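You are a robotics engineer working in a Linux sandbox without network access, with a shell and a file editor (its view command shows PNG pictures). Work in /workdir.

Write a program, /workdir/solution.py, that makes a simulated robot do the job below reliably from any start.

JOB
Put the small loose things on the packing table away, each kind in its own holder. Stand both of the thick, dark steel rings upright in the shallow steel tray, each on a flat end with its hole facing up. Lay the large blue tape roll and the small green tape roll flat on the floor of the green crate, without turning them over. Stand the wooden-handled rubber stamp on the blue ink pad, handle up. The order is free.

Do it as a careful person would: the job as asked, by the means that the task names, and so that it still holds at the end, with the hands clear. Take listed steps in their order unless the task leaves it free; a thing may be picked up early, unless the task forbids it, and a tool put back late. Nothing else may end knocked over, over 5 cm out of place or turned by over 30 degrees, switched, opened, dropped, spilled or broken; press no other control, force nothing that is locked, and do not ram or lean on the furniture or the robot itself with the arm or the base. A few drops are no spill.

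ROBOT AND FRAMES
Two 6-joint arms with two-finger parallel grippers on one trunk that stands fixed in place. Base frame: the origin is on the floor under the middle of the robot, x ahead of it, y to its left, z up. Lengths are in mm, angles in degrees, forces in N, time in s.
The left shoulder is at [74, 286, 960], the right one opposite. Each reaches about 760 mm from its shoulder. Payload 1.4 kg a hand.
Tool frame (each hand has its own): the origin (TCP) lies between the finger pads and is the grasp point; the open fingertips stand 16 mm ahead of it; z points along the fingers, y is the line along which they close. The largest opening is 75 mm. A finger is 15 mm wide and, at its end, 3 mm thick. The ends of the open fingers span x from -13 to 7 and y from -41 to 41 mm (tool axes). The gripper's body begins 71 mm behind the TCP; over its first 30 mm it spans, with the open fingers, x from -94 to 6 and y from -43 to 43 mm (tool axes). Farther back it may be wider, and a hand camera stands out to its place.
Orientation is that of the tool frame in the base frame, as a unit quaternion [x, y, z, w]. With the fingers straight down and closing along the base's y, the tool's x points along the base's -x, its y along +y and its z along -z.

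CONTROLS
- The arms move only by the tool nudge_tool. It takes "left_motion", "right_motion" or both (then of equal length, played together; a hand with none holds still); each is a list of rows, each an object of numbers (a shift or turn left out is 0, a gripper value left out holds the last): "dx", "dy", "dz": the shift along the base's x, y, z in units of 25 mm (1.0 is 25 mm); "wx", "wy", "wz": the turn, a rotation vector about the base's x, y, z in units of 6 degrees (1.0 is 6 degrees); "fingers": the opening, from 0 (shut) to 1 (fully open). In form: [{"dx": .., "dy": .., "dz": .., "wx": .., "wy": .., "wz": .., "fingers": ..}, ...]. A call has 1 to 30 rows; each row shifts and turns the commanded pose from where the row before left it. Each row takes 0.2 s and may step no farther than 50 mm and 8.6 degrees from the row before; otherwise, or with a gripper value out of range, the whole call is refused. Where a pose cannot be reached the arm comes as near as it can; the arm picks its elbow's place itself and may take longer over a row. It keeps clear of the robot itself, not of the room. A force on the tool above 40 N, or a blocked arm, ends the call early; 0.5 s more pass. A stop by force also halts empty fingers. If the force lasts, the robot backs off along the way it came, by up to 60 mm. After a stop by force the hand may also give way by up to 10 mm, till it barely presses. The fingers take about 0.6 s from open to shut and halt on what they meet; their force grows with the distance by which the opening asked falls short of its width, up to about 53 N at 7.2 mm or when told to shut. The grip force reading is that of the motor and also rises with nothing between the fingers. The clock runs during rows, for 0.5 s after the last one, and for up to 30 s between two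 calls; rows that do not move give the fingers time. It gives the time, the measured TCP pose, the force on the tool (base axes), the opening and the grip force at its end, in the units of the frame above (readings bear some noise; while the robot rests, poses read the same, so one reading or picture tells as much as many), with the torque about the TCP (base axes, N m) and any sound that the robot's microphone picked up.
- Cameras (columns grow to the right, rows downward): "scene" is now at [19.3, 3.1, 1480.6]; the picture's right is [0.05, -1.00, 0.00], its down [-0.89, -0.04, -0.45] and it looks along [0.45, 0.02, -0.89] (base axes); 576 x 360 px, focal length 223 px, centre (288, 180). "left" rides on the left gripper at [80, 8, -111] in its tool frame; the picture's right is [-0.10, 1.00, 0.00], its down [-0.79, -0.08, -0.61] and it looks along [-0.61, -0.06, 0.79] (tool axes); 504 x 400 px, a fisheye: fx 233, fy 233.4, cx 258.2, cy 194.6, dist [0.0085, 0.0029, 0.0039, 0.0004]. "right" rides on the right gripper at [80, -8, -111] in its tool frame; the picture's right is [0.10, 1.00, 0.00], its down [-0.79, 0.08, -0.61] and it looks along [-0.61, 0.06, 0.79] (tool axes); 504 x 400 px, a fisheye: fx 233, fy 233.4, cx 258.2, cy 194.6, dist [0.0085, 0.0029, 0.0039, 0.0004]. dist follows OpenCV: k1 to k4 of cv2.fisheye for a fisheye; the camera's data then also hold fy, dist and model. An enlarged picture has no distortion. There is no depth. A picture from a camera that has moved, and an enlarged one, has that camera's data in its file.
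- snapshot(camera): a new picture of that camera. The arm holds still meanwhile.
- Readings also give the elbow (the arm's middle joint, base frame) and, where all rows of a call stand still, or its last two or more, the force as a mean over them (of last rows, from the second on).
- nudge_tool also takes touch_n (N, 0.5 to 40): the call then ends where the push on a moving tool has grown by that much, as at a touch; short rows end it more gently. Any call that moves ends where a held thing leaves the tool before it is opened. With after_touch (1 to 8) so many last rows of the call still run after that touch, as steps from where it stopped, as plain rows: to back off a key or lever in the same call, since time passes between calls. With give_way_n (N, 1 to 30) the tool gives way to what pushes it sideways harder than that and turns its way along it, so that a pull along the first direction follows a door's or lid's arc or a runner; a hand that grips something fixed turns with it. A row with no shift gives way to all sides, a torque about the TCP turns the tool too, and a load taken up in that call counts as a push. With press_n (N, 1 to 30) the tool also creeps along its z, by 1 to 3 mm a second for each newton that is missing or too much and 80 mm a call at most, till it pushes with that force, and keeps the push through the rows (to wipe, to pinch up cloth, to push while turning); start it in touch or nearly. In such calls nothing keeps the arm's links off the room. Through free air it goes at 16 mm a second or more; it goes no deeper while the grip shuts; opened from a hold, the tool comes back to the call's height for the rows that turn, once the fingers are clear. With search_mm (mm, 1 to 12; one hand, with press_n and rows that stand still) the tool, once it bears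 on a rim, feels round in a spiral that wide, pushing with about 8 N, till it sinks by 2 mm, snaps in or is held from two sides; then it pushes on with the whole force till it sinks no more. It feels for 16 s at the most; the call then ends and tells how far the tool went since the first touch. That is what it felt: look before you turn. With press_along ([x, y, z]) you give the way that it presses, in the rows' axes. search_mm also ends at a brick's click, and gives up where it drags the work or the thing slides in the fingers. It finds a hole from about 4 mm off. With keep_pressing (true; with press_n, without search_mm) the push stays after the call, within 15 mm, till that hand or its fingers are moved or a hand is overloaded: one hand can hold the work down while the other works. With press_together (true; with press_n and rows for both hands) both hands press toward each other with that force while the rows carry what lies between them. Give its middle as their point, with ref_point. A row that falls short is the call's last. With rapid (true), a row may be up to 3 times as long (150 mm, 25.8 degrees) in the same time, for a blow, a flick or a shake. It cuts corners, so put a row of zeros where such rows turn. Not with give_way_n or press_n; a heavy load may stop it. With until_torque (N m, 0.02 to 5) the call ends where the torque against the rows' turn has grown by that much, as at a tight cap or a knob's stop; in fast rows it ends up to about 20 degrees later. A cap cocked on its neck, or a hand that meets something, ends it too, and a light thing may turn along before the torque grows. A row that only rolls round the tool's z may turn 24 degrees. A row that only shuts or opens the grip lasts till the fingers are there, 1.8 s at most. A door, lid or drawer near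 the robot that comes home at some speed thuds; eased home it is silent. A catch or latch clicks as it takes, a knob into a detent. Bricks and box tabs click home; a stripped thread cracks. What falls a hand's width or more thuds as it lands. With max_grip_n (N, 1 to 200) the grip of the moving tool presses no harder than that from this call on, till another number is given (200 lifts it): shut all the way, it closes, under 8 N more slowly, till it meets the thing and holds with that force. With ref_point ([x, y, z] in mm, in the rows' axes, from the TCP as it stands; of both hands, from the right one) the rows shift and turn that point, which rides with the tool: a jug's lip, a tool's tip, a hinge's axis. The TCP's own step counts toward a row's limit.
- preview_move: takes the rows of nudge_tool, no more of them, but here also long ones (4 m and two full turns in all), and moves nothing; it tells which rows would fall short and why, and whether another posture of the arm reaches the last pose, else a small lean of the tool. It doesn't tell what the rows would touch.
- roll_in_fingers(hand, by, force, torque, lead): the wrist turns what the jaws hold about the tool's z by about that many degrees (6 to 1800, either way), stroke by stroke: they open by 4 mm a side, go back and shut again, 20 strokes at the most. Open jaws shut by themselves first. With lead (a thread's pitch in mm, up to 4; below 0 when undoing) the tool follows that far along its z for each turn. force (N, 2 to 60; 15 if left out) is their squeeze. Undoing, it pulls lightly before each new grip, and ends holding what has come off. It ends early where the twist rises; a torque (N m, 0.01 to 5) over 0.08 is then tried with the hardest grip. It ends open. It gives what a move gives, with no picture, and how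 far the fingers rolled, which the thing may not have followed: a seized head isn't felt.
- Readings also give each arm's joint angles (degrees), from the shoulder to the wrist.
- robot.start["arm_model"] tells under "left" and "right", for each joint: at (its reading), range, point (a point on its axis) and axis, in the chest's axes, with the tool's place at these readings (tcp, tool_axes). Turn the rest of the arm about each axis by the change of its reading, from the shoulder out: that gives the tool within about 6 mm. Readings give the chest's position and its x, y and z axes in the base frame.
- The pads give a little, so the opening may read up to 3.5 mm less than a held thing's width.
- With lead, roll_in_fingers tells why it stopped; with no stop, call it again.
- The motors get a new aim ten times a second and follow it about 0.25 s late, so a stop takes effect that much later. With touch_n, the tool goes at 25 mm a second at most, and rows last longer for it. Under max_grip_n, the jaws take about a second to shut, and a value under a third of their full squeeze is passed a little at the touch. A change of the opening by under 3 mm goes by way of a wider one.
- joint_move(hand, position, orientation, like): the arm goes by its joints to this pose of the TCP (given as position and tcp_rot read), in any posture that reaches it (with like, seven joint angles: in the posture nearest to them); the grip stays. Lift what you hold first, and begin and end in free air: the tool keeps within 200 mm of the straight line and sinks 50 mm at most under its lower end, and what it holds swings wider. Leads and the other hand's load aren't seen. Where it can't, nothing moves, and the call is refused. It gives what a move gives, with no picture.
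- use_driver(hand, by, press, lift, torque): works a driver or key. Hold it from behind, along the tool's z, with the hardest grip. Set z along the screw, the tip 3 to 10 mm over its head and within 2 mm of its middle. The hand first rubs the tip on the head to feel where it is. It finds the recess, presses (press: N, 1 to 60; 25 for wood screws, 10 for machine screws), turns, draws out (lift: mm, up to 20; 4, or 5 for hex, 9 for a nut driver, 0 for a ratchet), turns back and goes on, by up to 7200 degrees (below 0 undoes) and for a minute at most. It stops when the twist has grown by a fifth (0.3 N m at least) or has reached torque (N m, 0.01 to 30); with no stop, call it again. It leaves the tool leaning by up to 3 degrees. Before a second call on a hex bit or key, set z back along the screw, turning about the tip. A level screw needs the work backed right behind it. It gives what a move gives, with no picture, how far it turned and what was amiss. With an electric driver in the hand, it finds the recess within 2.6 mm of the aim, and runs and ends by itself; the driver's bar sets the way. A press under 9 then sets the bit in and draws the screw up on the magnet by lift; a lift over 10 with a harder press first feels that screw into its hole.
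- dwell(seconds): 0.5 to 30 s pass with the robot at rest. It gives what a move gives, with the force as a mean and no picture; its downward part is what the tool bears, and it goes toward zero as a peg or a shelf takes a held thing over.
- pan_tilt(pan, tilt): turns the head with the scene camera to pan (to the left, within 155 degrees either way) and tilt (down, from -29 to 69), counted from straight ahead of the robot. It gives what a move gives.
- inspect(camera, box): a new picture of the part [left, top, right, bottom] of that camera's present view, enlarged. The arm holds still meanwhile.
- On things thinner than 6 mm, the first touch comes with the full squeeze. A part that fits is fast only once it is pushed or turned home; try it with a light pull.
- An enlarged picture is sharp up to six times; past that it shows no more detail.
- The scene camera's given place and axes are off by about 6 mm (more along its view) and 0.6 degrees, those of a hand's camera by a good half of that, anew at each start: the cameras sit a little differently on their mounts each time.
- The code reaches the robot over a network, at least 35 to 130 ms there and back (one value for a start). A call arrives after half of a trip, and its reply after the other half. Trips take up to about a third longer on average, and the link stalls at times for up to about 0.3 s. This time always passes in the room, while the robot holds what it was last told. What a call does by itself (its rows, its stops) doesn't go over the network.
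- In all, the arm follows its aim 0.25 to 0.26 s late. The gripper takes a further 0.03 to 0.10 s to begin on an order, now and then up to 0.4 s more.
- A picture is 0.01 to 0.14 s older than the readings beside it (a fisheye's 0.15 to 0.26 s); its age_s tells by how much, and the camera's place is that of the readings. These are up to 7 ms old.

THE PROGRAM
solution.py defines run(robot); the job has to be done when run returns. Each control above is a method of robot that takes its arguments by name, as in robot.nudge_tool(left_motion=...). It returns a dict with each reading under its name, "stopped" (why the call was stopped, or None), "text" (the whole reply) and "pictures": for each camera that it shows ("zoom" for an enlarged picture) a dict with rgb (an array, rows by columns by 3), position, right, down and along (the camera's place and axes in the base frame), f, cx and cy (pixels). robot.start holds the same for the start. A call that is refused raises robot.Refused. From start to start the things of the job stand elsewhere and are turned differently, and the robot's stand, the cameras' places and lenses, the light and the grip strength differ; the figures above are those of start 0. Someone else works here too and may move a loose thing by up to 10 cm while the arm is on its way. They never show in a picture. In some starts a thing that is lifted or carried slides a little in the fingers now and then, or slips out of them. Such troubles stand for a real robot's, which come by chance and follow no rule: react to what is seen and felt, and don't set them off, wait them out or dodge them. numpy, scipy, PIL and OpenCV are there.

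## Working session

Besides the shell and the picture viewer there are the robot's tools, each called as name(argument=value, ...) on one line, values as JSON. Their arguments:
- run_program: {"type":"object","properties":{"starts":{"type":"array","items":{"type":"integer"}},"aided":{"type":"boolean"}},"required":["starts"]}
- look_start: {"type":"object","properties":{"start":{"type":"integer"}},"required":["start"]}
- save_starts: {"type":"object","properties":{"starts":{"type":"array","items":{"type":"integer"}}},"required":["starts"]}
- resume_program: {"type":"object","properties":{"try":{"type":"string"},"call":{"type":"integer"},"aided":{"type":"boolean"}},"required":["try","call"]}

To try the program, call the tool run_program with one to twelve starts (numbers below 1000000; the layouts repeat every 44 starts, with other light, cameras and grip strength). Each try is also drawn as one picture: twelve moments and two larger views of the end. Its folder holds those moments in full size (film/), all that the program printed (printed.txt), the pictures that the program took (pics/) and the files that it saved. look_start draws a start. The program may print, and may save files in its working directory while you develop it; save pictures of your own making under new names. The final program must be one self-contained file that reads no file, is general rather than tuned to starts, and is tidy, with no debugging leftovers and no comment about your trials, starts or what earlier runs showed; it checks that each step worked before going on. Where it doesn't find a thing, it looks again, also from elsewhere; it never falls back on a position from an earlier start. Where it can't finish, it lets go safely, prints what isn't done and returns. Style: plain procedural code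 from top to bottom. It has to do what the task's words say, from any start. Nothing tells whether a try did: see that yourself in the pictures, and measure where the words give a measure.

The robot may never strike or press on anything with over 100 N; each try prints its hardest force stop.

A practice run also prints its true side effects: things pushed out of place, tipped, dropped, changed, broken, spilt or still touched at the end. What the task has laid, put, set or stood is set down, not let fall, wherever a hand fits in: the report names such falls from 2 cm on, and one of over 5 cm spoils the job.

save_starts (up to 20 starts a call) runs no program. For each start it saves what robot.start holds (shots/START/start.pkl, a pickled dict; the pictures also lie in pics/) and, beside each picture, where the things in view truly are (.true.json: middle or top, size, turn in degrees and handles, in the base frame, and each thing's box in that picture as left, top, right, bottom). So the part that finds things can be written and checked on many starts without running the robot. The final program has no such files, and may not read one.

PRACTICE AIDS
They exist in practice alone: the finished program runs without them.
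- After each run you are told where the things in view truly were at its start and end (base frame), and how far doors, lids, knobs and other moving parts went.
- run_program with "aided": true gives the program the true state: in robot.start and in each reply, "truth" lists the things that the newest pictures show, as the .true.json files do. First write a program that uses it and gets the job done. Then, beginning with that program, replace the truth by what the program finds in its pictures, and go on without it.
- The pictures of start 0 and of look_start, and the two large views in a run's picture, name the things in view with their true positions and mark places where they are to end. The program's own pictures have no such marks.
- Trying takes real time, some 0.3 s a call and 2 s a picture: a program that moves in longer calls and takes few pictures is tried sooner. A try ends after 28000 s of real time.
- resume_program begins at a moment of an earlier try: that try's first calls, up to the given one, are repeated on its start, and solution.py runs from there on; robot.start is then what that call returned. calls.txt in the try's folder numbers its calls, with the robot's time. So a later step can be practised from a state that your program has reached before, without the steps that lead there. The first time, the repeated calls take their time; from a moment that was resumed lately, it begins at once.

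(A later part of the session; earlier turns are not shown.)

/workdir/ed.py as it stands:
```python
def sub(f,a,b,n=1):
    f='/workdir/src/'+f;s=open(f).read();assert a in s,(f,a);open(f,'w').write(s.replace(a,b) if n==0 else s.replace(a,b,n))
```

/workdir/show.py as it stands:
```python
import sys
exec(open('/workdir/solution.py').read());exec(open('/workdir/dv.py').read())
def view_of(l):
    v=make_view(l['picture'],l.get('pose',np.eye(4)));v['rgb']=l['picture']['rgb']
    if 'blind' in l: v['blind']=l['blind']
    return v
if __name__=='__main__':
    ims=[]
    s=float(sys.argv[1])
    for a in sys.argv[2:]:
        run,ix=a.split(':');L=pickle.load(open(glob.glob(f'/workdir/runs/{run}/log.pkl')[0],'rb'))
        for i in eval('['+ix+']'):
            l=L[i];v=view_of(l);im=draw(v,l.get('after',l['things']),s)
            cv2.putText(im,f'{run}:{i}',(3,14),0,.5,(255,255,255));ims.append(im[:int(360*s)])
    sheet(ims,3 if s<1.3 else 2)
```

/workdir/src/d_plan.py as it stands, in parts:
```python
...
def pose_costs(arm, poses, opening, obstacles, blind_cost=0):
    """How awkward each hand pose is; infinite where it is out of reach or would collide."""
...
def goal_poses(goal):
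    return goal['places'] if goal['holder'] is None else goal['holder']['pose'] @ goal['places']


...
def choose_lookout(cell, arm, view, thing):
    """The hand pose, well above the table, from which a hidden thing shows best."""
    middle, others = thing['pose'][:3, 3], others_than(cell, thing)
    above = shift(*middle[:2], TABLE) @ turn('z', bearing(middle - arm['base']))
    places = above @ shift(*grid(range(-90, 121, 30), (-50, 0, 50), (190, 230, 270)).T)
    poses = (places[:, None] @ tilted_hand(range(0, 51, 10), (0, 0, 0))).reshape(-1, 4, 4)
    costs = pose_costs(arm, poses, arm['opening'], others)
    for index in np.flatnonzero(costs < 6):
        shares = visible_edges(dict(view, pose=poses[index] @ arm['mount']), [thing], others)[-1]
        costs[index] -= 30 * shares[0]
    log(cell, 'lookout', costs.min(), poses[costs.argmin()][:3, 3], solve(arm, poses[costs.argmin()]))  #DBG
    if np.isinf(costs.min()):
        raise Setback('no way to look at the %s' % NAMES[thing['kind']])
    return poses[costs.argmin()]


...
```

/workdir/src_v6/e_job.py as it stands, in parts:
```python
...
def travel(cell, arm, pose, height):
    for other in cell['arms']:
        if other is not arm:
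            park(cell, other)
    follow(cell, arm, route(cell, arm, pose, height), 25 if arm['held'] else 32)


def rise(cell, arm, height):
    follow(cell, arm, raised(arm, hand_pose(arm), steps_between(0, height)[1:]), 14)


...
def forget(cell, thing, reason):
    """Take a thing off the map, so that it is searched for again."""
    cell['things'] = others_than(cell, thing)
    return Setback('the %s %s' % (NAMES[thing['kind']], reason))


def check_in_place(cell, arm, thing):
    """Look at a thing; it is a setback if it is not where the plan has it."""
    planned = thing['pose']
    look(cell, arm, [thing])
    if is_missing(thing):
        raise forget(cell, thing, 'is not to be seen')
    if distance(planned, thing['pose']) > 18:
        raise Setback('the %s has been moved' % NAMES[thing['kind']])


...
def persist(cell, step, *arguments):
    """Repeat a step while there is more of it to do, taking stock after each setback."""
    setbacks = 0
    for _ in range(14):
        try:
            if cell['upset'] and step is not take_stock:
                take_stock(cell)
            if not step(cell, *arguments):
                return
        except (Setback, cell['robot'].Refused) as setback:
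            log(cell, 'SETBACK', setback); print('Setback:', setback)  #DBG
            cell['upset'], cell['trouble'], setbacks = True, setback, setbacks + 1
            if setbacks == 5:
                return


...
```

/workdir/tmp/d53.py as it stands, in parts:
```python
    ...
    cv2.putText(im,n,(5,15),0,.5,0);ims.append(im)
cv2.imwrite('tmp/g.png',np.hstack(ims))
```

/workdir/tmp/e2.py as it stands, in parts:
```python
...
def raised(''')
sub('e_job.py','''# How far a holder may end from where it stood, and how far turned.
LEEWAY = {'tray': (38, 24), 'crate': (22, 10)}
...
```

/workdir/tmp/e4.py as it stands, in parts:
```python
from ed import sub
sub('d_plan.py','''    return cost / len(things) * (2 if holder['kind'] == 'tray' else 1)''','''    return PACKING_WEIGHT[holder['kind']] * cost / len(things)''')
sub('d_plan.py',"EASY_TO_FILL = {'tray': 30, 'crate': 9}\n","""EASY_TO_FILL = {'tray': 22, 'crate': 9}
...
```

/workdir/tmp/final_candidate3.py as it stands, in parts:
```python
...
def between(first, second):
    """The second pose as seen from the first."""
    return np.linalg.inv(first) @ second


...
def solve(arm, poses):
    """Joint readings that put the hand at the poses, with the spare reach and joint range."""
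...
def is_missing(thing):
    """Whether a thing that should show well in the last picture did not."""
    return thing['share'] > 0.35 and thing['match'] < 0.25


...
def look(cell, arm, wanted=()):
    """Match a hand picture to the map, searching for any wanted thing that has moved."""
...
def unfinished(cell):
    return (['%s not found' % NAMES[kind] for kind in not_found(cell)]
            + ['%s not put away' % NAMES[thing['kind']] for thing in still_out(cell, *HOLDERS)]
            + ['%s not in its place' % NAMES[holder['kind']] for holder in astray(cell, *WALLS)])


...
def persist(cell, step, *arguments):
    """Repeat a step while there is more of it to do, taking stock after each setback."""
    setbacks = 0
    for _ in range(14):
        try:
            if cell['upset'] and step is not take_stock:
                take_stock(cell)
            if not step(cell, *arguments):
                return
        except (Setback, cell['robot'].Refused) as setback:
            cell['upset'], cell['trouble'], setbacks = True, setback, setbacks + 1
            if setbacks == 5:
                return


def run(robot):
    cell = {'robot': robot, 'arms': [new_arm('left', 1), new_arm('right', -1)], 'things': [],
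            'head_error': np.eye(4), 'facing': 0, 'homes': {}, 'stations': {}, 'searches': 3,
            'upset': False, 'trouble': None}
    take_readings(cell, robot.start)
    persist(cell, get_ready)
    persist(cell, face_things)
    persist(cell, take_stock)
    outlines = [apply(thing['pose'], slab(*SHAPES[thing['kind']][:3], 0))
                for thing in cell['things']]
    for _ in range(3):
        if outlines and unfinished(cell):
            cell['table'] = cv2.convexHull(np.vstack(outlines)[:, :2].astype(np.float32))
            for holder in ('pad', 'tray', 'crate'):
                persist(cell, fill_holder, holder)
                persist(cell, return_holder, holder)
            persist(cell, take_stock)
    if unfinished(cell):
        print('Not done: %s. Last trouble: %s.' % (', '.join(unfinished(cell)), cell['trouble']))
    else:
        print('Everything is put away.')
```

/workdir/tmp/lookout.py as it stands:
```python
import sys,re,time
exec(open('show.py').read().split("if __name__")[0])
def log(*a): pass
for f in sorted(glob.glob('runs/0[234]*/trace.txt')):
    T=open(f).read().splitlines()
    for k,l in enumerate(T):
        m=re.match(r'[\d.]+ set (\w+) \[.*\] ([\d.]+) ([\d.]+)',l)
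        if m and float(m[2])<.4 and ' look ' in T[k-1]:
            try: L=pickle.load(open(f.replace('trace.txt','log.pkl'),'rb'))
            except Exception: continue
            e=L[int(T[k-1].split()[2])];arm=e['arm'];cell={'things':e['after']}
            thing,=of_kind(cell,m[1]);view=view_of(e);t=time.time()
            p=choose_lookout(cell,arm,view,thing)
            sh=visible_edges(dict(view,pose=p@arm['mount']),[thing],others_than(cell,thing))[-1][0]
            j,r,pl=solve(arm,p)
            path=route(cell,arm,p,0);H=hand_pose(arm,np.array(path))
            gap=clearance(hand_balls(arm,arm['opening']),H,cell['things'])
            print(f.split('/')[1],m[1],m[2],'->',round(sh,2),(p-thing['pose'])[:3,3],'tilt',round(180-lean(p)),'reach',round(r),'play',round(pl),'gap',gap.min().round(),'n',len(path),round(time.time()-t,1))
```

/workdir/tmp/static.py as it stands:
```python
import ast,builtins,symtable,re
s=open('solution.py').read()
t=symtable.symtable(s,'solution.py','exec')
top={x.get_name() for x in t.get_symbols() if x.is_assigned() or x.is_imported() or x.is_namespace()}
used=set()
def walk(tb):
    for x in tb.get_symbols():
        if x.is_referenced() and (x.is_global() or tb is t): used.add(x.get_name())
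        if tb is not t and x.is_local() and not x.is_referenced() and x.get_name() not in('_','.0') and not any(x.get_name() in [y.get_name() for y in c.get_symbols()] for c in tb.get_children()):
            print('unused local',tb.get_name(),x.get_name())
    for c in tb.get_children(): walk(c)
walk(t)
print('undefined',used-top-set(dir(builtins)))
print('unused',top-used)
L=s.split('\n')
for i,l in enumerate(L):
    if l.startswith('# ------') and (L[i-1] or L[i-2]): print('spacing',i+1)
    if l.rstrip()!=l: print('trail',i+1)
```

```bash
cd /workdir && PYTHONPATH=. python3 - <<'E'
from ed import sub
sub('d_plan.py','''(-50, 0, 50), (190, 230, 270)).T)''','''(-50, 0, 50), (205, 230, 260)).T)''')
sub('d_plan.py','''    costs = pose_costs(arm, poses, arm['opening'], others)
    for index in np.flatnonzero(costs < 6):''','''    costs = pose_costs(arm, poses, arm['opening'], others)
    costs += np.maximum(0, 35 - solve(arm, poses)[1]) / 4
    for index in np.flatnonzero(np.isfinite(costs)):''')
sub('d_plan.py','''        costs[index] -= 30 * shares[0]''','''        costs[index] -= 30 * min(shares[0], 0.75)''')
sub('e_job.py','''    look(cell, arm, [thing])
    log(cell, 'set', thing['kind'], between(goal_poses(place), thing['pose'])[:3, 3], thing['share'], thing['match'])  #DBG
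    if is_missing(thing):
        raise forget(cell, thing, 'did not stay where it was set down')
''','''    check_set_down(cell, arm, thing)
    log(cell, 'set', thing['kind'], between(goal_poses(place), thing['pose'])[:3, 3], thing['share'], thing['match'])  #DBG


def check_set_down(cell, arm, thing):
    """See that a thing stays as it was set down, from higher up if the crate's wall hides it."""
    view = look(cell, arm, [thing])
    if thing['share'] < 0.4:
        rise(cell, arm, 70)
        travel(cell, arm, choose_lookout(cell, arm, view, thing), 0)
        look(cell, arm, [thing])
    if is_missing(thing):
        raise forget(cell, thing, 'did not stay where it was set down')
''')
E
python3 build.py; sed -i 's/p=choose_lookout/arm["joints"]=raised(arm,hand_pose(arm),[70])[0];p=choose_lookout/' tmp/lookout.py; OMP_NUM_THREADS=1 python3 tmp/lookout.py
```

```text
1796 lines
020_start132996 blue 0.36 -> 0.7 [ 16.9  47.1 196. ] tilt 30 reach 43 play 39 gap 40.0 n 1 0.2
020_start213913 green 0.06 -> 0.65 [ 43.6 -38.7 196. ] tilt 30 reach 46 play 35 gap 40.0 n 1 0.1
020_start397695 green 0.06 -> 0.67 [ 45.2  36.9 196. ] tilt 30 reach 36 play 37 gap 40.0 n 1 0.1
020_start786216 blue 0.38 -> 0.75 [ -2.   58.3 196. ] tilt 30 reach 53 play 42 gap 40.0 n 1 0.1
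021_start116931 green 0.01 -> 0.64 [ 45.8  36.1 196. ] tilt 30 reach 38 play 38 gap 40.0 n 1 0.1
021_start342419 green 0.0 -> 0.51 [ 21.3  45.2 221. ] tilt 30 reach 36 play 35 gap 40.0 n 1 0.1
021_start446191 green 0.11 -> 0.89 [ 32.7  37.8 196. ] tilt 20 reach 39 play 25 gap 40.0 n 1 0.2
021_start697746 green 0.11 -> 0.96 [-24.2  74.3 196. ] tilt 10 reach 41 play 15 gap 40.0 n 1 0.2
021_start769433 green 0.26 -> 0.83 [-19.1  46.2 196. ] tilt 20 reach 30 play 24 gap 40.0 n 1 0.2
023_start12 green 0.0 -> 0.56 [ 17.5  46.8 221. ] tilt 30 reach 29 play 30 gap 40.0 n 1 0.1
023_start16 green 0.0 -> 0.76 [ 11.7  57.1 196. ] tilt 20 reach 41 play 28 gap 40.0 n 1 0.1
023_start23 green 0.1 -> 0.65 [ 45.5  36.5 196. ] tilt 30 reach 36 play 38 gap 40.0 n 1 0.1
023_start37 green 0.11 -> 0.82 [-58.4 -14.  251. ] tilt 40 reach 120 play 51 gap 40.0 n 1 0.2
025_start188481 green 0.22 -> 0.67 [ 14.4 -47.9 196. ] tilt 20 reach 35 play 21 gap 40.0 n 1 0.1
025_start80530 green 0.22 -> 0.82 [-25.7 -15.5 196. ] tilt 20 reach 60 play 27 gap 40.0 n 1 0.2
026_start243590 green 0.28 -> 0.88 [  0.   0. 196.] tilt 20 reach 40 play 25 gap 40.0 n 1 0.2
026_start606673 green 0.38 -> 0.85 [ 18.9 -46.3 196. ] tilt 20 reach 37 play 25 gap 40.0 n 1 0.2
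027_start211448 green 0.1 -> 0.65 [ 45.9  36.  196. ] tilt 30 reach 36 play 37 gap 40.0 n 1 0.1
027_start458270 green 0.25 -> 0.78 [-25.6 -15.7 221. ] tilt 20 reach 46 play 21 gap 40.0 n 1 0.2
027_start753141 green 0.0 -> 0.61 [ 44.8 -37.4 196. ] tilt 30 reach 35 play 36 gap 40.0 n 1 0.2
028_start259938 green 0.0 -> 0.74 [ 32.7  37.8 196. ] tilt 30 reach 32 play 34 gap 40.0 n 1 0.1
028_start392848 green 0.29 -> 0.76 [ 27.4  41.8 196. ] tilt 30 reach 76 play 46 gap 40.0 n 1 0.2
028_start543780 green 0.0 -> 0.76 [-86.7  24.3 251. ] tilt 20 reach 44 play 20 gap 40.0 n 1 0.2
028_start766906 green 0.0 -> 0.85 [ 32.4  38.1 196. ] tilt 30 reach 24 play 32 gap 40.0 n 1 0.1
029_start513051 green 0.0 -> 0.54 [ 20.8  45.5 221. ] tilt 30 reach 35 play 35 gap 40.0 n 1 0.1
029_start725201 blue 0.24 -> 0.66 [  0.   0. 196.] tilt 30 reach 48 play 38 gap 40.0 n 1 0.2
029_start766906 green 0.0 -> 0.76 [ 32.1  38.3 196. ] tilt 30 reach 32 play 34 gap 40.0 n 1 0.1
030_start16919 blue 0.36 -> 0.67 [  0.   0. 196.] tilt 30 reach 53 play 41 gap 40.0 n 1 0.2
030_start361663 green 0.28 -> 0.92 [-70.7  33.3 196. ] tilt 10 reach 40 play 19 gap 40.0 n 1 0.2
030_start470097 green 0.07 -> 0.76 [ 19.6 -46.  251. ] tilt 30 reach 43 play 30 gap 40.0 n 1 0.2
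036_start129 green 0.0 -> 0.61 [ 38.6 -31.8 221. ] tilt 30 reach 40 play 27 gap 40.0 n 1 0.2
044_start187067 green 0.0 -> 0.67 [ 45.4  36.6 196. ] tilt 30 reach 37 play 37 gap 40.0 n 1 0.2
044_start195053 green 0.1 -> 0.76 [ 19.5 -46.  221. ] tilt 30 reach 60 play 37 gap 40.0 n 1 0.2
044_start234506 green 0.0 -> 0.76 [ 32.9  37.6 196. ] tilt 30 reach 37 play 36 gap 40.0 n 1 0.1
```

run_program(starts=[244449,781876,288258,234506,187067,513051], aided=false)

```text
start 244449: the program ran to its end; ended at 254 s after 130 calls; force stops 0; side effects: none; picture: runs/046_start244449/film.png
truly, at the start (base frame, mm): steel bush middle [338.0, -393.0, 765.0], turned 81.0 degrees; steel tray top [480.0, -372.0, 753.0], turned -180.0 degrees; steel bush middle [326.0, -299.0, 765.0], turned 30.0 degrees; masking tape middle [352.0, -140.0, 762.0], turned 180.0 degrees; bright green crate top [595.0, -176.0, 759.0], turned 174.0 degrees; insulating tape middle [282.0, -18.0, 759.0], turned -134.0 degrees; rubber stamp middle [334.0, 138.0, 789.0], turned -31.0 degrees; ink pad top [534.0, 224.0, 764.0], turned 28.0 degrees; steel tray middle [480.0, -372.0, 762.0], turned -180.0 degrees; bright green crate middle [595.0, -176.0, 815.0], turned 174.0 degrees; ink pad middle [517.0, 256.0, 758.0], turned 28.0 degrees
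truly, at the end (base frame, mm): steel bush middle [525.0, -372.0, 769.0], turned 80.0 degrees; steel tray top [480.0, -372.0, 753.0], turned -180.0 degrees; steel bush middle [444.0, -372.0, 769.0], turned 23.0 degrees; masking tape middle [642.0, -200.0, 771.0], turned 136.0 degrees; bright green crate top [595.0, -176.0, 759.0], turned 174.0 degrees; rubber stamp middle [532.0, 223.0, 803.0], turned 28.0 degrees; ink pad top [534.0, 224.0, 764.0], turned 28.0 degrees
Everything is put away.

start 781876: the program ran to its end; ended at 439 s after 207 calls; force stops 0; side effects: none; picture: runs/046_start781876/film.png
truly, at the start (base frame, mm): steel bush middle [397.0, -103.0, 765.0], turned 106.0 degrees; steel tray top [550.0, -210.0, 753.0], turned 0.0 degrees; steel bush middle [366.0, -18.0, 765.0], turned -176.0 degrees; masking tape middle [435.0, 89.0, 762.0], turned -167.0 degrees; bright green crate top [724.0, 85.0, 759.0], turned -174.0 degrees; insulating tape middle [415.0, 216.0, 759.0], turned 12.0 degrees; rubber stamp middle [416.0, 340.0, 789.0], turned -89.0 degrees; ink pad top [549.0, 417.0, 764.0], turned -152.0 degrees; steel tray middle [550.0, -210.0, 762.0], turned 0.0 degrees; ink pad middle [566.0, 385.0, 758.0], turned -152.0 degrees
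truly, at the end (base frame, mm): steel bush middle [601.0, -211.0, 769.0], turned 67.0 degrees; steel tray top [550.0, -210.0, 753.0], turned 0.0 degrees; steel bush middle [536.0, -211.0, 769.0], turned 143.0 degrees; masking tape middle [770.0, 84.0, 771.0], turned 49.0 degrees; bright green crate top [720.0, 79.0, 759.0], turned -175.0 degrees; rubber stamp middle [548.0, 415.0, 803.0], turned -152.0 degrees; ink pad top [549.0, 417.0, 764.0], turned -152.0 degrees
Setback: the blue tape roll has been moved
Setback: stopped in row 1 (left hand): the held thing left the tool; the commanded pose is now the measured one
Everything is put away.

start 288258: the program ran to its end; ended at 444 s after 212 calls; force stops 0; side effects: none; picture: runs/046_start288258/film.png
truly, at the start (base frame, mm): steel bush middle [463.0, -341.0, 765.0], turned -127.0 degrees; steel tray top [707.0, -376.0, 753.0], turned 107.0 degrees; steel bush middle [457.0, -224.0, 765.0], turned 124.0 degrees; masking tape middle [488.0, -76.0, 762.0], turned -161.0 degrees; bright green crate top [777.0, -107.0, 759.0], turned -178.0 degrees; insulating tape middle [558.0, 131.0, 759.0], turned -76.0 degrees; rubber stamp middle [549.0, 312.0, 789.0], turned 170.0 degrees
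truly, at the end (base frame, mm): steel bush middle [687.0, -355.0, 769.0], turned -96.0 degrees; steel tray top [707.0, -376.0, 753.0], turned 107.0 degrees; steel bush middle [706.0, -427.0, 769.0], turned 121.0 degrees; masking tape middle [833.0, -77.0, 771.0], turned 155.0 degrees; bright green crate top [769.0, -102.0, 759.0], turned -177.0 degrees; rubber stamp middle [763.0, 198.0, 803.0], turned 140.0 degrees; ink pad top [764.0, 200.0, 764.0], turned -40.0 degrees
Everything is put away.

start 234506: the program ran to its end; ended at 460 s after 217 calls; force stops 0; side effects: none; picture: runs/046_start234506/film.png
truly, at the start (base frame, mm): steel bush middle [503.0, -350.0, 765.0], turned 171.0 degrees; steel tray top [691.0, -332.0, 753.0], turned 17.0 degrees; steel bush middle [374.0, -98.0, 765.0], turned -88.0 degrees; masking tape middle [396.0, 5.0, 762.0], turned -6.0 degrees; bright green crate top [727.0, -46.0, 759.0], turned 178.0 degrees; insulating tape middle [409.0, 162.0, 759.0], turned 110.0 degrees; rubber stamp middle [431.0, 364.0, 789.0], turned 139.0 degrees; ink pad top [652.0, 236.0, 764.0], turned -65.0 degrees
truly, at the end (base frame, mm): steel bush middle [650.0, -346.0, 769.0], turned -162.0 degrees; steel tray top [691.0, -332.0, 753.0], turned 17.0 degrees; steel bush middle [720.0, -325.0, 769.0], turned -141.0 degrees; masking tape middle [795.0, -35.0, 771.0], turned -42.0 degrees; bright green crate top [725.0, -51.0, 759.0], turned 178.0 degrees; insulating tape middle [658.0, -48.0, 768.0], turned 163.0 degrees; rubber stamp middle [655.0, 235.0, 803.0], turned 115.0 degrees; ink pad top [652.0, 236.0, 764.0], turned -65.0 degrees
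Everything is put away.

start 187067: the program ran to its end; ended at 287 s after 137 calls; force stops 0; side effects: none; picture: runs/046_start187067/film.png
truly, at the start (base frame, mm): steel bush middle [365.0, -263.0, 765.0], turned 57.0 degrees; steel tray top [635.0, -246.0, 753.0], turned 37.0 degrees; steel bush middle [347.0, -94.0, 765.0], turned 127.0 degrees; masking tape middle [372.0, 67.0, 762.0], turned 27.0 degrees; insulating tape middle [357.0, 220.0, 759.0], turned -38.0 degrees; rubber stamp middle [408.0, 314.0, 789.0], turned -39.0 degrees; bright green crate middle [570.0, 82.0, 815.0], turned -90.0 degrees; steel tray middle [635.0, -246.0, 762.0], turned 37.0 degrees; ink pad middle [562.0, 339.0, 758.0], turned 107.0 degrees
truly, at the end (base frame, mm): steel bush middle [599.0, -274.0, 769.0], turned 84.0 degrees; steel tray top [635.0, -246.0, 753.0], turned 37.0 degrees; steel bush middle [661.0, -230.0, 769.0], turned 133.0 degrees; masking tape middle [553.0, 17.0, 771.0], turned -6.0 degrees; bright green crate top [570.0, 82.0, 759.0], turned -90.0 degrees; insulating tape middle [527.0, 127.0, 768.0], turned -18.0 degrees; rubber stamp middle [600.0, 347.0, 803.0], turned -72.0 degrees; ink pad top [597.0, 349.0, 764.0], turned 107.0 degrees
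Everything is put away.

start 513051: the program ran to its end; ended at 286 s after 143 calls; force stops 0; side effects: none; picture: runs/046_start513051/film.png
truly, at the start (base frame, mm): steel bush middle [330.0, -207.0, 765.0], turned -78.0 degrees; steel tray top [639.0, -218.0, 753.0], turned -145.0 degrees; steel bush middle [435.0, -100.0, 765.0], turned 76.0 degrees; masking tape middle [348.0, 20.0, 762.0], turned -11.0 degrees; bright green crate top [616.0, 71.0, 759.0], turned 174.0 degrees; insulating tape middle [364.0, 152.0, 759.0], turned -16.0 degrees; rubber stamp middle [391.0, 243.0, 789.0], turned 67.0 degrees; ink pad top [562.0, 332.0, 764.0], turned 176.0 degrees; bright green crate middle [616.0, 71.0, 815.0], turned 174.0 degrees; ink pad middle [559.0, 296.0, 758.0], turned 176.0 degrees; steel tray middle [639.0, -218.0, 762.0], turned -145.0 degrees
truly, at the end (base frame, mm): steel bush middle [662.0, -205.0, 769.0], turned -125.0 degrees; steel tray top [639.0, -218.0, 753.0], turned -145.0 degrees; steel bush middle [603.0, -246.0, 769.0], turned 58.0 degrees; masking tape middle [680.0, 52.0, 771.0], turned 19.0 degrees; bright green crate top [617.0, 77.0, 759.0], turned 174.0 degrees; insulating tape middle [531.0, 85.0, 768.0], turned -12.0 degrees; rubber stamp middle [569.0, 333.0, 803.0], turned -5.0 degrees; ink pad top [562.0, 332.0, 764.0], turned 176.0 degrees
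Everything is put away.
```

```bash
cd /workdir && for d in runs/046_*; do echo $d; grep -A2 "lookout" $d/trace.txt | cut -c1-220; grep " set green" $d/trace.txt; done; cat > tmp/green.py <<'E'
import sys,pickle,glob,re
exec(open('show.py').read().split("if __name__")[0])
ims=[]
for run in sys.argv[1:]:
    L=pickle.load(open(f'runs/{run}/log.pkl','rb'));T=open(f'runs/{run}/trace.txt').read().splitlines()
    k=max(i for i,l in enumerate(T) if re.search(r' set green',l));n=int(T[k-1].split()[2])
    im=np.ascontiguousarray(L[n]['picture']['rgb'][:300,30:474,::-1]);cv2.putText(im,run,(3,14),0,.5,(255,255,255));ims.append(im)
cv2.imwrite('tmp/g.png',np.vstack([np.hstack(ims[:3]),np.hstack(ims[3:])]))
E
OMP_NUM_THREADS=1 python3 tmp/green.py $(ls runs | grep 046_)
```

```text
runs/046_start187067
276.7 lookout -19.51 [562.8 169.2 955. ] (array([15.3, 40.6, 57.4, 50.6, 88.7, -4.4]), np.float64(37.30525241139998), np.float64(37.436037976967164))
279.9 look 32 left [561.2 166.9 952. ] corr [ 1.3 -3.2  0.5  0.3  0.2  0.3] cr0.8/1.0 pa0.2/1.0 tr0.2/0.9 bl0.9/1.0 gr0.7/0.9 st0.6/0.9 bu0.2/1.0
279.9 set green [ 1.1 -1.   0. ] 0.67 0.92
279.9 set green [ 1.1 -1.   0. ] 0.67 0.92
runs/046_start234506
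369.0 set green [ 1.5 -1.1  0. ] 1.0 1.0
425.4 set green [ 1.  -1.7  0. ] 1.0 0.97
runs/046_start244449
244.4 lookout -19.54 [ 524.  -207.7  955. ] (array([10.5, 41.4, 53.8, 67.9, 87.5, -9.7]), np.float64(32.073651290268174), np.float64(20.134350377122587))
247.5 look 32 right [ 526.2 -203.1  953.9] corr [-1.5  3.2 -0.7 -0.3 -0.1 -0.3] cr0.8/1.0 pa0.7/0.9 tr0.4/0.7 bl1.0/0.9 gr0.7/0.9 st1.0/0.7 bu0.9/0.9
247.5 set green [1.4 1.6 0. ] 0.67 0.92
247.5 set green [1.4 1.6 0. ] 0.67 0.92
runs/046_start288258
403.1 lookout -22.39 [ 509.1 -138.1  955. ] (array([19. , 38.3, 58.9, 62.2, 86.5, -4.2]), np.float64(39.97098079592888), np.float64(25.78203645070412))
406.9 look 48 right [ 508.2 -137.7  956.2] corr [ 1.1  2.2 -0.6 -0.2  0.1 -0.1] cr0.8/1.0 tr0.8/0.8 bl1.0/0.9 gr0.7/0.9 bu1.0/0.9 bu1.0/0.9
406.9 set green [1.5 3.3 0. ] 0.72 0.88
352.5 set green [-0.8 -2.1  0. ] 1.0 0.99
406.9 set green [1.5 3.3 0. ] 0.72 0.88
runs/046_start513051
275.8 lookout -15.87 [583.8 117.5 955. ] (array([20.3, 45.3, 48.7, 52.9, 89.3, -3.3]), np.float64(23.65860318241971), np.float64(34.658400606345005))
278.1 look 32 left [581.  116.7 954.1] corr [ 1.2 -3.   0.2  0.2  0.1  0.1] cr0.8/1.0 tr0.5/0.8 bl1.0/1.0 gr0.7/0.9 bu1.0/0.9 bu0.8/1.0
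278.1 set green [ 4.7 -1.3  0. ] 0.71 0.92
278.1 set green [ 4.7 -1.3  0. ] 0.71 0.92
runs/046_start781876
404.8 set green [1.6 3.  0. ] 0.93 0.93
```

View /workdir/tmp/g.png

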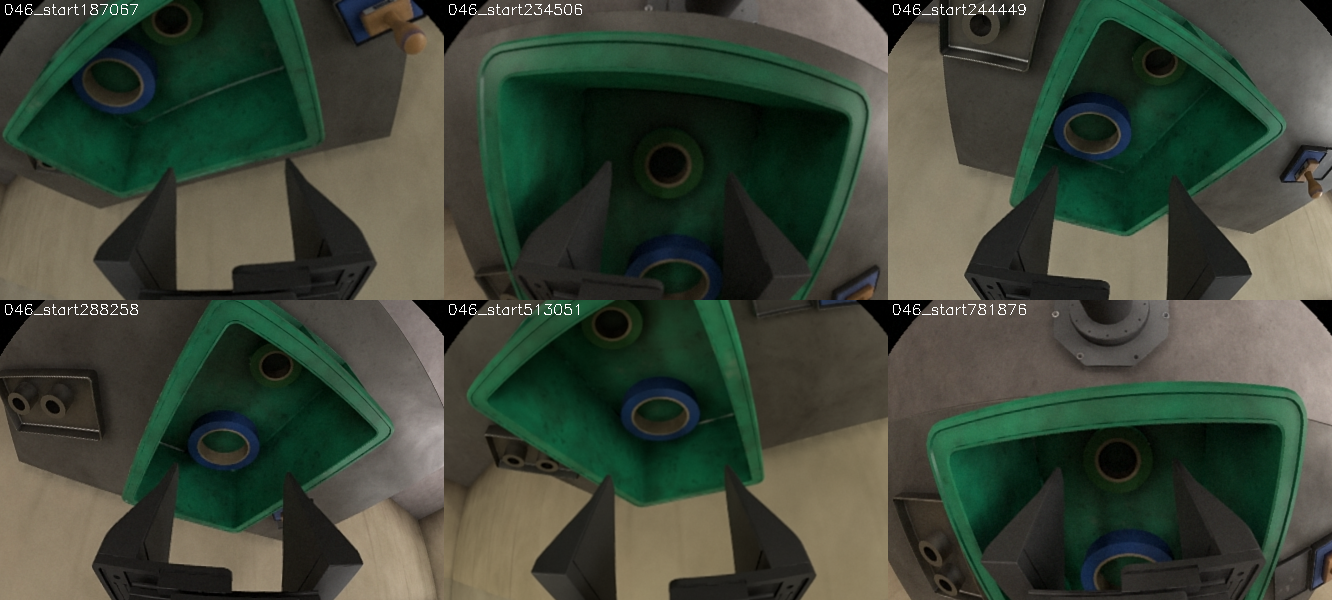

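```bash
cd /workdir && grep -n "trouble'" src/*.py && PYTHONPATH=. python3 - <<'E'
from ed import sub
sub('e_job.py','''            log(cell, 'SETBACK', setback); print('Setback:', setback)  #DBG
''','''            log(cell, 'SETBACK', setback)  #DBG
            print('Setback: %s.' % setback)
''')
sub('e_job.py','''cell['upset'], cell['trouble'], setbacks = True, setback, setbacks + 1''','''cell['upset'], setbacks = True, setbacks + 1''')
sub('e_job.py',''''upset': False, 'trouble': None}''',''''upset': False}''')
sub('e_job.py','''print('Not done: %s. Last trouble: %s.' % (', '.join(unfinished(cell)), cell['trouble']))''','''print('Not done: %s.' % ', '.join(unfinished(cell)))''')
E
python3 build.py final && python3 tmp/static.py | grep -v "unused local"; awk 'length>100' solution.py; grep -n "log(\|pickle\|DBG\|trouble'" solution.py; diff tmp/final_candidate3.py solution.py; cp solution.py tmp/final_candidate4.py
```

```text
src/e_job.py:409:            cell['upset'], cell['trouble'], setbacks = True, setback, setbacks + 1
src/e_job.py:417:            'upset': False, 'trouble': None}
src/e_job.py:437:        print('Not done: %s. Last trouble: %s.' % (', '.join(unfinished(cell)), cell['trouble']))
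1740 lines
undefined set()
unused {'run'}
1271a1272,1287
> def choose_lookout(cell, arm, view, thing):
>     """The hand pose, well above the table, from which a hidden thing shows best."""
>     middle, others = thing['pose'][:3, 3], others_than(cell, thing)
>     above = shift(*middle[:2], TABLE) @ turn('z', bearing(middle - arm['base']))
>     places = above @ shift(*grid(range(-90, 121, 30), (-50, 0, 50), (205, 230, 260)).T)
>     poses = (places[:, None] @ tilted_hand(range(0, 51, 10), (0, 0, 0))).reshape(-1, 4, 4)
>     costs = pose_costs(arm, poses, arm['opening'], others)
>     costs += np.maximum(0, 35 - solve(arm, poses)[1]) / 4
>     for index in np.flatnonzero(np.isfinite(costs)):
>         shares = visible_edges(dict(view, pose=poses[index] @ arm['mount']), [thing], others)[-1]
>         costs[index] -= 30 * min(shares[0], 0.75)
>     if np.isinf(costs.min()):
>         raise Setback('no way to look at the %s' % NAMES[thing['kind']])
>     return poses[costs.argmin()]
> 
> 
1470c1486,1495
<     look(cell, arm, [thing])
---
>     check_set_down(cell, arm, thing)
> 
> 
> def check_set_down(cell, arm, thing):
>     """See that a thing stays as it was set down, from higher up if the crate's wall hides it."""
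>     view = look(cell, arm, [thing])
>     if thing['share'] < 0.4:
>         rise(cell, arm, 70)
>         travel(cell, arm, choose_lookout(cell, arm, view, thing), 0)
>         look(cell, arm, [thing])
1689c1714,1715
<             cell['upset'], cell['trouble'], setbacks = True, setback, setbacks + 1
---
>             print('Setback: %s.' % setback)
>             cell['upset'], setbacks = True, setbacks + 1
1697c1723
<             'upset': False, 'trouble': None}
---
>             'upset': False}
1712c1738
<         print('Not done: %s. Last trouble: %s.' % (', '.join(unfinished(cell)), cell['trouble']))
---
>         print('Not done: %s.' % ', '.join(unfinished(cell)))
```

run_program(starts=[35481,525168,602622,243681,214481,384767,98332,482861,438864,873931,849474,9260], aided=false)

```text
start 35481: the program ran to its end; ended at 395 s after 198 calls; force stops 0; side effects: none; picture: runs/047_start35481/film.png
truly, at the start (base frame, mm): steel bush middle [326.0, -405.0, 765.0], turned -149.0 degrees; steel tray top [522.0, -391.0, 753.0], turned 174.0 degrees; steel bush middle [332.0, -293.0, 765.0], turned -13.0 degrees; masking tape middle [372.0, -185.0, 762.0], turned -173.0 degrees; bright green crate top [698.0, -156.0, 759.0], turned 17.0 degrees; insulating tape middle [332.0, -16.0, 759.0], turned 61.0 degrees; rubber stamp middle [381.0, 129.0, 789.0], turned 64.0 degrees; ink pad top [519.0, 223.0, 764.0], turned 170.0 degrees; steel tray middle [522.0, -391.0, 762.0], turned 174.0 degrees; ink pad middle [512.0, 188.0, 758.0], turned 170.0 degrees; bright green crate middle [698.0, -156.0, 815.0], turned 17.0 degrees
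truly, at the end (base frame, mm): steel bush middle [569.0, -397.0, 769.0], turned -135.0 degrees; steel tray top [522.0, -391.0, 753.0], turned 174.0 degrees; steel bush middle [491.0, -389.0, 769.0], turned -49.0 degrees; masking tape middle [656.0, -161.0, 771.0], turned -175.0 degrees; bright green crate top [697.0, -154.0, 759.0], turned 17.0 degrees; insulating tape middle [760.0, -135.0, 768.0], turned 138.0 degrees; rubber stamp middle [522.0, 224.0, 803.0], turned -10.0 degrees; ink pad top [519.0, 223.0, 764.0], turned 170.0 degrees
Setback: the green tape roll has been moved.
Everything is put away.

start 525168: the program ran to its end; ended at 290 s after 142 calls; force stops 0; side effects: none; picture: runs/047_start525168/film.png
truly, at the start (base frame, mm): steel bush middle [371.0, -323.0, 765.0], turned -150.0 degrees; steel tray top [552.0, -239.0, 753.0], turned -64.0 degrees; steel bush middle [363.0, -159.0, 765.0], turned -169.0 degrees; masking tape middle [368.0, 41.0, 762.0], turned -107.0 degrees; insulating tape middle [392.0, 208.0, 759.0], turned -86.0 degrees; rubber stamp middle [397.0, 293.0, 789.0], turned -85.0 degrees; steel tray middle [552.0, -239.0, 762.0], turned -64.0 degrees; bright green crate middle [570.0, 69.0, 815.0], turned -90.0 degrees; ink pad middle [563.0, 322.0, 758.0], turned 104.0 degrees
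truly, at the end (base frame, mm): steel bush middle [556.0, -203.0, 769.0], turned -134.0 degrees; steel tray top [552.0, -239.0, 753.0], turned -64.0 degrees; steel bush middle [574.0, -278.0, 769.0], turned 95.0 degrees; masking tape middle [553.0, 134.0, 771.0], turned -77.0 degrees; bright green crate top [570.0, 69.0, 759.0], turned -90.0 degrees; insulating tape middle [574.0, 24.0, 768.0], turned -147.0 degrees; rubber stamp middle [604.0, 332.0, 803.0], turned -76.0 degrees; ink pad top [598.0, 330.0, 764.0], turned 104.0 degrees
Everything is put away.

start 602622: the program ran to its end; ended at 635 s after 312 calls; force stops 0; side effects: tape was dropped, not set down; tape doesn't lie flat; picture: runs/047_start602622/film.png
truly, at the start (base frame, mm): steel bush middle [364.0, -334.0, 765.0], turned 89.0 degrees; steel tray top [574.0, -400.0, 753.0], turned 4.0 degrees; steel bush middle [375.0, -262.0, 765.0], turned 80.0 degrees; masking tape middle [480.0, -166.0, 762.0], turned -97.0 degrees; insulating tape middle [406.0, -23.0, 759.0], turned -82.0 degrees; rubber stamp middle [404.0, 227.0, 789.0], turned -152.0 degrees; ink pad top [620.0, 191.0, 764.0], turned -60.0 degrees; steel tray middle [574.0, -400.0, 762.0], turned 4.0 degrees; bright green crate middle [701.0, -139.0, 815.0], turned -97.0 degrees
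truly, at the end (base frame, mm): steel bush middle [603.0, -399.0, 769.0], turned 103.0 degrees; steel tray top [574.0, -400.0, 753.0], turned 4.0 degrees; steel bush middle [527.0, -403.0, 769.0], turned 27.0 degrees; masking tape middle [-270.0, -1188.0, 54.0], turned 71.0 degrees; insulating tape middle [694.0, -82.0, 768.0], turned -40.0 degrees; rubber stamp middle [614.0, 196.0, 803.0], turned 121.0 degrees; ink pad top [620.0, 191.0, 764.0], turned -60.0 degrees
Setback: stopped in row 9 (right hand): the held thing left the tool; the commanded pose is now the measured one.
Not done: blue tape roll not found.

start 243681: the program ran to its end; ended at 486 s after 238 calls; force stops 0; side effects: none; picture: runs/047_start243681/film.png
truly, at the start (base frame, mm): steel bush middle [419.0, -415.0, 765.0], turned -27.0 degrees; steel tray top [645.0, -363.0, 753.0], turned -93.0 degrees; steel bush middle [401.0, -278.0, 765.0], turned 42.0 degrees; masking tape middle [398.0, -121.0, 762.0], turned 153.0 degrees; insulating tape middle [420.0, 94.0, 759.0], turned -51.0 degrees; rubber stamp middle [387.0, 278.0, 789.0], turned 54.0 degrees; ink pad top [732.0, 216.0, 764.0], turned 112.0 degrees; bright green crate middle [620.0, -93.0, 815.0], turned -90.0 degrees
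truly, at the end (base frame, mm): steel bush middle [654.0, -407.0, 769.0], turned -50.0 degrees; steel tray top [645.0, -363.0, 753.0], turned -93.0 degrees; steel bush middle [632.0, -334.0, 769.0], turned 39.0 degrees; masking tape middle [614.0, -35.0, 771.0], turned 119.0 degrees; bright green crate top [613.0, -87.0, 759.0], turned -89.0 degrees; insulating tape middle [615.0, -133.0, 768.0], turned -49.0 degrees; rubber stamp middle [730.0, 214.0, 803.0], turned 113.0 degrees; ink pad top [732.0, 216.0, 764.0], turned 112.0 degrees
Setback: stopped in row 1 (right hand): the held thing left the tool; the commanded pose is now the measured one.
Setback: the green tape roll has been moved.
Everything is put away.

start 214481: the program ran to its end; ended at 442 s after 212 calls; force stops 0; side effects: none; picture: runs/047_start214481/film.png
truly, at the start (base frame, mm): steel bush middle [380.0, -310.0, 765.0], turned 71.0 degrees; steel tray top [665.0, -181.0, 753.0], turned 29.0 degrees; steel bush middle [392.0, -93.0, 765.0], turned -74.0 degrees; masking tape middle [406.0, 69.0, 762.0], turned -100.0 degrees; bright green crate top [694.0, 53.0, 759.0], turned -180.0 degrees; insulating tape middle [444.0, 222.0, 759.0], turned 46.0 degrees; rubber stamp middle [383.0, 347.0, 789.0], turned 61.0 degrees; ink pad top [669.0, 366.0, 764.0], turned -178.0 degrees; steel tray middle [665.0, -181.0, 762.0], turned 29.0 degrees; bright green crate middle [694.0, 53.0, 815.0], turned -180.0 degrees; ink pad middle [670.0, 330.0, 758.0], turned -178.0 degrees
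truly, at the end (base frame, mm): steel bush middle [625.0, -204.0, 769.0], turned 97.0 degrees; steel tray top [665.0, -181.0, 753.0], turned 29.0 degrees; steel bush middle [687.0, -166.0, 769.0], turned -78.0 degrees; masking tape middle [744.0, 49.0, 771.0], turned -108.0 degrees; bright green crate top [690.0, 48.0, 759.0], turned 180.0 degrees; insulating tape middle [623.0, 48.0, 768.0], turned 0.0 degrees; rubber stamp middle [673.0, 366.0, 803.0], turned 1.0 degrees; ink pad top [669.0, 366.0, 764.0], turned -178.0 degrees
Setback: the blue tape roll is not to be seen.
Setback: stopped in row 9 (left hand): the held thing left the tool; the commanded pose is now the measured one.
Everything is put away.

start 384767: the program ran to its end; ended at 397 s after 193 calls; force stops 0; side effects: none; picture: runs/047_start384767/film.png
truly, at the start (base frame, mm): steel bush middle [376.0, -403.0, 765.0], turned 39.0 degrees; steel tray top [527.0, -269.0, 753.0], turned -74.0 degrees; steel bush middle [366.0, -120.0, 765.0], turned -180.0 degrees; masking tape middle [352.0, 28.0, 762.0], turned 180.0 degrees; bright green crate top [622.0, -15.0, 759.0], turned -6.0 degrees; insulating tape middle [280.0, 163.0, 759.0], turned 161.0 degrees; rubber stamp middle [350.0, 266.0, 789.0], turned -94.0 degrees; bright green crate middle [622.0, -15.0, 815.0], turned -6.0 degrees; ink pad middle [583.0, 308.0, 758.0], turned 39.0 degrees; steel tray middle [527.0, -269.0, 762.0], turned -74.0 degrees
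truly, at the end (base frame, mm): steel bush middle [541.0, -314.0, 769.0], turned -14.0 degrees; steel tray top [527.0, -269.0, 753.0], turned -74.0 degrees; steel bush middle [535.0, -234.0, 769.0], turned 162.0 degrees; masking tape middle [667.0, -19.0, 771.0], turned 74.0 degrees; bright green crate top [618.0, -12.0, 759.0], turned -5.0 degrees; insulating tape middle [529.0, -3.0, 768.0], turned 126.0 degrees; rubber stamp middle [610.0, 279.0, 803.0], turned -141.0 degrees; ink pad top [606.0, 279.0, 764.0], turned 39.0 degrees
Everything is put away.

start 98332: the program ran to its end; ended at 407 s after 202 calls; force stops 0; side effects: none; picture: runs/047_start98332/film.png
truly, at the start (base frame, mm): steel bush middle [325.0, -150.0, 765.0], turned -87.0 degrees; steel tray top [566.0, -264.0, 753.0], turned 107.0 degrees; steel bush middle [413.0, -151.0, 765.0], turned 153.0 degrees; masking tape middle [391.0, 85.0, 762.0], turned 7.0 degrees; insulating tape middle [360.0, 208.0, 759.0], turned 168.0 degrees; rubber stamp middle [396.0, 319.0, 789.0], turned 35.0 degrees; ink pad top [496.0, 296.0, 764.0], turned -87.0 degrees; ink pad middle [532.0, 298.0, 758.0], turned -87.0 degrees; bright green crate middle [612.0, 67.0, 815.0], turned 84.0 degrees; steel tray middle [566.0, -264.0, 762.0], turned 107.0 degrees
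truly, at the end (base frame, mm): steel bush middle [578.0, -308.0, 769.0], turned -155.0 degrees; steel tray top [566.0, -264.0, 753.0], turned 107.0 degrees; steel bush middle [544.0, -240.0, 769.0], turned 140.0 degrees; masking tape middle [608.0, 128.0, 771.0], turned -3.0 degrees; bright green crate top [603.0, 59.0, 759.0], turned 83.0 degrees; insulating tape middle [605.0, 15.0, 768.0], turned 80.0 degrees; rubber stamp middle [495.0, 296.0, 803.0], turned 93.0 degrees; ink pad top [496.0, 296.0, 764.0], turned -87.0 degrees
Setback: the blue tape roll is not to be seen.
Everything is put away.

start 482861: the program ran to its end; ended at 429 s after 212 calls; force stops 0; side effects: none; picture: runs/047_start482861/film.png
truly, at the start (base frame, mm): steel bush middle [351.0, -396.0, 765.0], turned -43.0 degrees; steel tray top [563.0, -312.0, 753.0], turned -15.0 degrees; steel bush middle [356.0, -168.0, 765.0], turned 123.0 degrees; masking tape middle [390.0, -8.0, 762.0], turned -67.0 degrees; bright green crate top [657.0, 21.0, 759.0], turned -123.0 degrees; insulating tape middle [296.0, 144.0, 759.0], turned 138.0 degrees; rubber stamp middle [293.0, 370.0, 789.0], turned -13.0 degrees; ink pad top [564.0, 350.0, 764.0], turned 164.0 degrees; steel tray middle [563.0, -312.0, 762.0], turned -15.0 degrees; bright green crate middle [657.0, 21.0, 815.0], turned -123.0 degrees; ink pad middle [554.0, 315.0, 758.0], turned 164.0 degrees
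truly, at the end (base frame, mm): steel bush middle [593.0, -320.0, 769.0], turned -37.0 degrees; steel tray top [563.0, -312.0, 753.0], turned -15.0 degrees; steel bush middle [518.0, -300.0, 769.0], turned 88.0 degrees; masking tape middle [606.0, 0.0, 771.0], turned 1.0 degrees; bright green crate top [652.0, 29.0, 759.0], turned -123.0 degrees; insulating tape middle [687.0, 86.0, 768.0], turned 133.0 degrees; rubber stamp middle [570.0, 351.0, 803.0], turned -18.0 degrees; ink pad top [564.0, 350.0, 764.0], turned 164.0 degrees
Setback: the green tape roll has been moved.
Everything is put away.

start 438864: the program ran to its end; ended at 407 s after 205 calls; force stops 0; side effects: none; picture: runs/047_start438864/film.png
truly, at the start (base frame, mm): steel bush middle [354.0, -375.0, 765.0], turned 99.0 degrees; steel tray top [658.0, -315.0, 753.0], turned -159.0 degrees; steel bush middle [429.0, -255.0, 765.0], turned -14.0 degrees; masking tape middle [372.0, -43.0, 762.0], turned -170.0 degrees; bright green crate top [716.0, 48.0, 759.0], turned -5.0 degrees; insulating tape middle [478.0, 119.0, 759.0], turned 132.0 degrees; rubber stamp middle [356.0, 129.0, 789.0], turned 46.0 degrees; ink pad top [612.0, 303.0, 764.0], turned -39.0 degrees; ink pad middle [634.0, 332.0, 758.0], turned -39.0 degrees; bright green crate middle [716.0, 48.0, 815.0], turned -5.0 degrees
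truly, at the end (base frame, mm): steel bush middle [685.0, -306.0, 769.0], turned -171.0 degrees; steel tray top [658.0, -315.0, 753.0], turned -159.0 degrees; steel bush middle [616.0, -333.0, 769.0], turned -2.0 degrees; masking tape middle [646.0, 78.0, 771.0], turned -66.0 degrees; bright green crate top [715.0, 52.0, 759.0], turned -5.0 degrees; insulating tape middle [782.0, 46.0, 768.0], turned 147.0 degrees; rubber stamp middle [614.0, 304.0, 803.0], turned 141.0 degrees; ink pad top [612.0, 303.0, 764.0], turned -39.0 degrees
Everything is put away.

start 873931: the program ran to its end; ended at 376 s after 181 calls; force stops 0; side effects: none; picture: runs/047_start873931/film.png
truly, at the start (base frame, mm): steel bush middle [392.0, -386.0, 765.0], turned -140.0 degrees; steel tray top [633.0, -416.0, 753.0], turned -164.0 degrees; steel bush middle [474.0, -391.0, 765.0], turned 105.0 degrees; masking tape middle [400.0, -181.0, 762.0], turned 81.0 degrees; insulating tape middle [427.0, 54.0, 759.0], turned -93.0 degrees; rubber stamp middle [394.0, 147.0, 789.0], turned 132.0 degrees; ink pad top [543.0, 163.0, 764.0], turned -132.0 degrees; steel tray middle [633.0, -416.0, 762.0], turned -164.0 degrees; ink pad middle [570.0, 139.0, 758.0], turned -132.0 degrees; bright green crate middle [615.0, -148.0, 815.0], turned -98.0 degrees
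truly, at the end (base frame, mm): steel bush middle [650.0, -412.0, 769.0], turned -104.0 degrees; steel tray top [633.0, -416.0, 753.0], turned -164.0 degrees; steel bush middle [576.0, -434.0, 769.0], turned 130.0 degrees; masking tape middle [617.0, -99.0, 771.0], turned 4.0 degrees; insulating tape middle [603.0, -216.0, 768.0], turned -152.0 degrees; rubber stamp middle [545.0, 162.0, 803.0], turned -132.0 degrees; ink pad top [543.0, 163.0, 764.0], turned -132.0 degrees
Everything is put away.

start 849474: the program ran to its end; ended at 349 s after 173 calls; force stops 0; side effects: none; picture: runs/047_start849474/film.png
truly, at the start (base frame, mm): steel bush middle [346.0, -386.0, 765.0], turned 46.0 degrees; steel tray top [549.0, -359.0, 753.0], turned 46.0 degrees; steel bush middle [386.0, -225.0, 765.0], turned 55.0 degrees; masking tape middle [350.0, -81.0, 762.0], turned -63.0 degrees; insulating tape middle [335.0, 53.0, 759.0], turned -9.0 degrees; rubber stamp middle [351.0, 203.0, 789.0], turned -151.0 degrees; ink pad top [518.0, 249.0, 764.0], turned 100.0 degrees; ink pad middle [482.0, 243.0, 758.0], turned 100.0 degrees; steel tray middle [549.0, -359.0, 762.0], turned 46.0 degrees; bright green crate middle [654.0, -46.0, 815.0], turned -25.0 degrees
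truly, at the end (base frame, mm): steel bush middle [572.0, -339.0, 769.0], turned 63.0 degrees; steel tray top [549.0, -359.0, 753.0], turned 46.0 degrees; steel bush middle [516.0, -393.0, 769.0], turned 91.0 degrees; masking tape middle [680.0, -61.0, 771.0], turned 10.0 degrees; bright green crate top [649.0, -50.0, 759.0], turned -25.0 degrees; insulating tape middle [570.0, -13.0, 768.0], turned -84.0 degrees; rubber stamp middle [520.0, 248.0, 803.0], turned -80.0 degrees; ink pad top [518.0, 249.0, 764.0], turned 100.0 degrees
Everything is put away.

start 9260: the program ran to its end; ended at 454 s after 212 calls; force stops 0; side effects: none; picture: runs/047_start9260/film.png
truly, at the start (base frame, mm): steel bush middle [505.0, -340.0, 765.0], turned 77.0 degrees; steel tray top [717.0, -373.0, 753.0], turned 94.0 degrees; steel bush middle [374.0, -197.0, 765.0], turned 51.0 degrees; masking tape middle [489.0, 28.0, 762.0], turned -86.0 degrees; bright green crate top [726.0, -132.0, 759.0], turned 175.0 degrees; insulating tape middle [377.0, 20.0, 759.0], turned -178.0 degrees; rubber stamp middle [478.0, 266.0, 789.0], turned -93.0 degrees; ink pad top [787.0, 260.0, 764.0], turned 135.0 degrees
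truly, at the end (base frame, mm): steel bush middle [702.0, -348.0, 769.0], turned 89.0 degrees; steel tray top [717.0, -373.0, 753.0], turned 94.0 degrees; steel bush middle [703.0, -423.0, 769.0], turned -26.0 degrees; masking tape middle [771.0, -133.0, 771.0], turned -90.0 degrees; bright green crate top [720.0, -129.0, 759.0], turned 177.0 degrees; insulating tape middle [655.0, -125.0, 768.0], turned 142.0 degrees; rubber stamp middle [784.0, 261.0, 803.0], turned -46.0 degrees; ink pad top [787.0, 260.0, 764.0], turned 135.0 degrees
Everything is put away.
```

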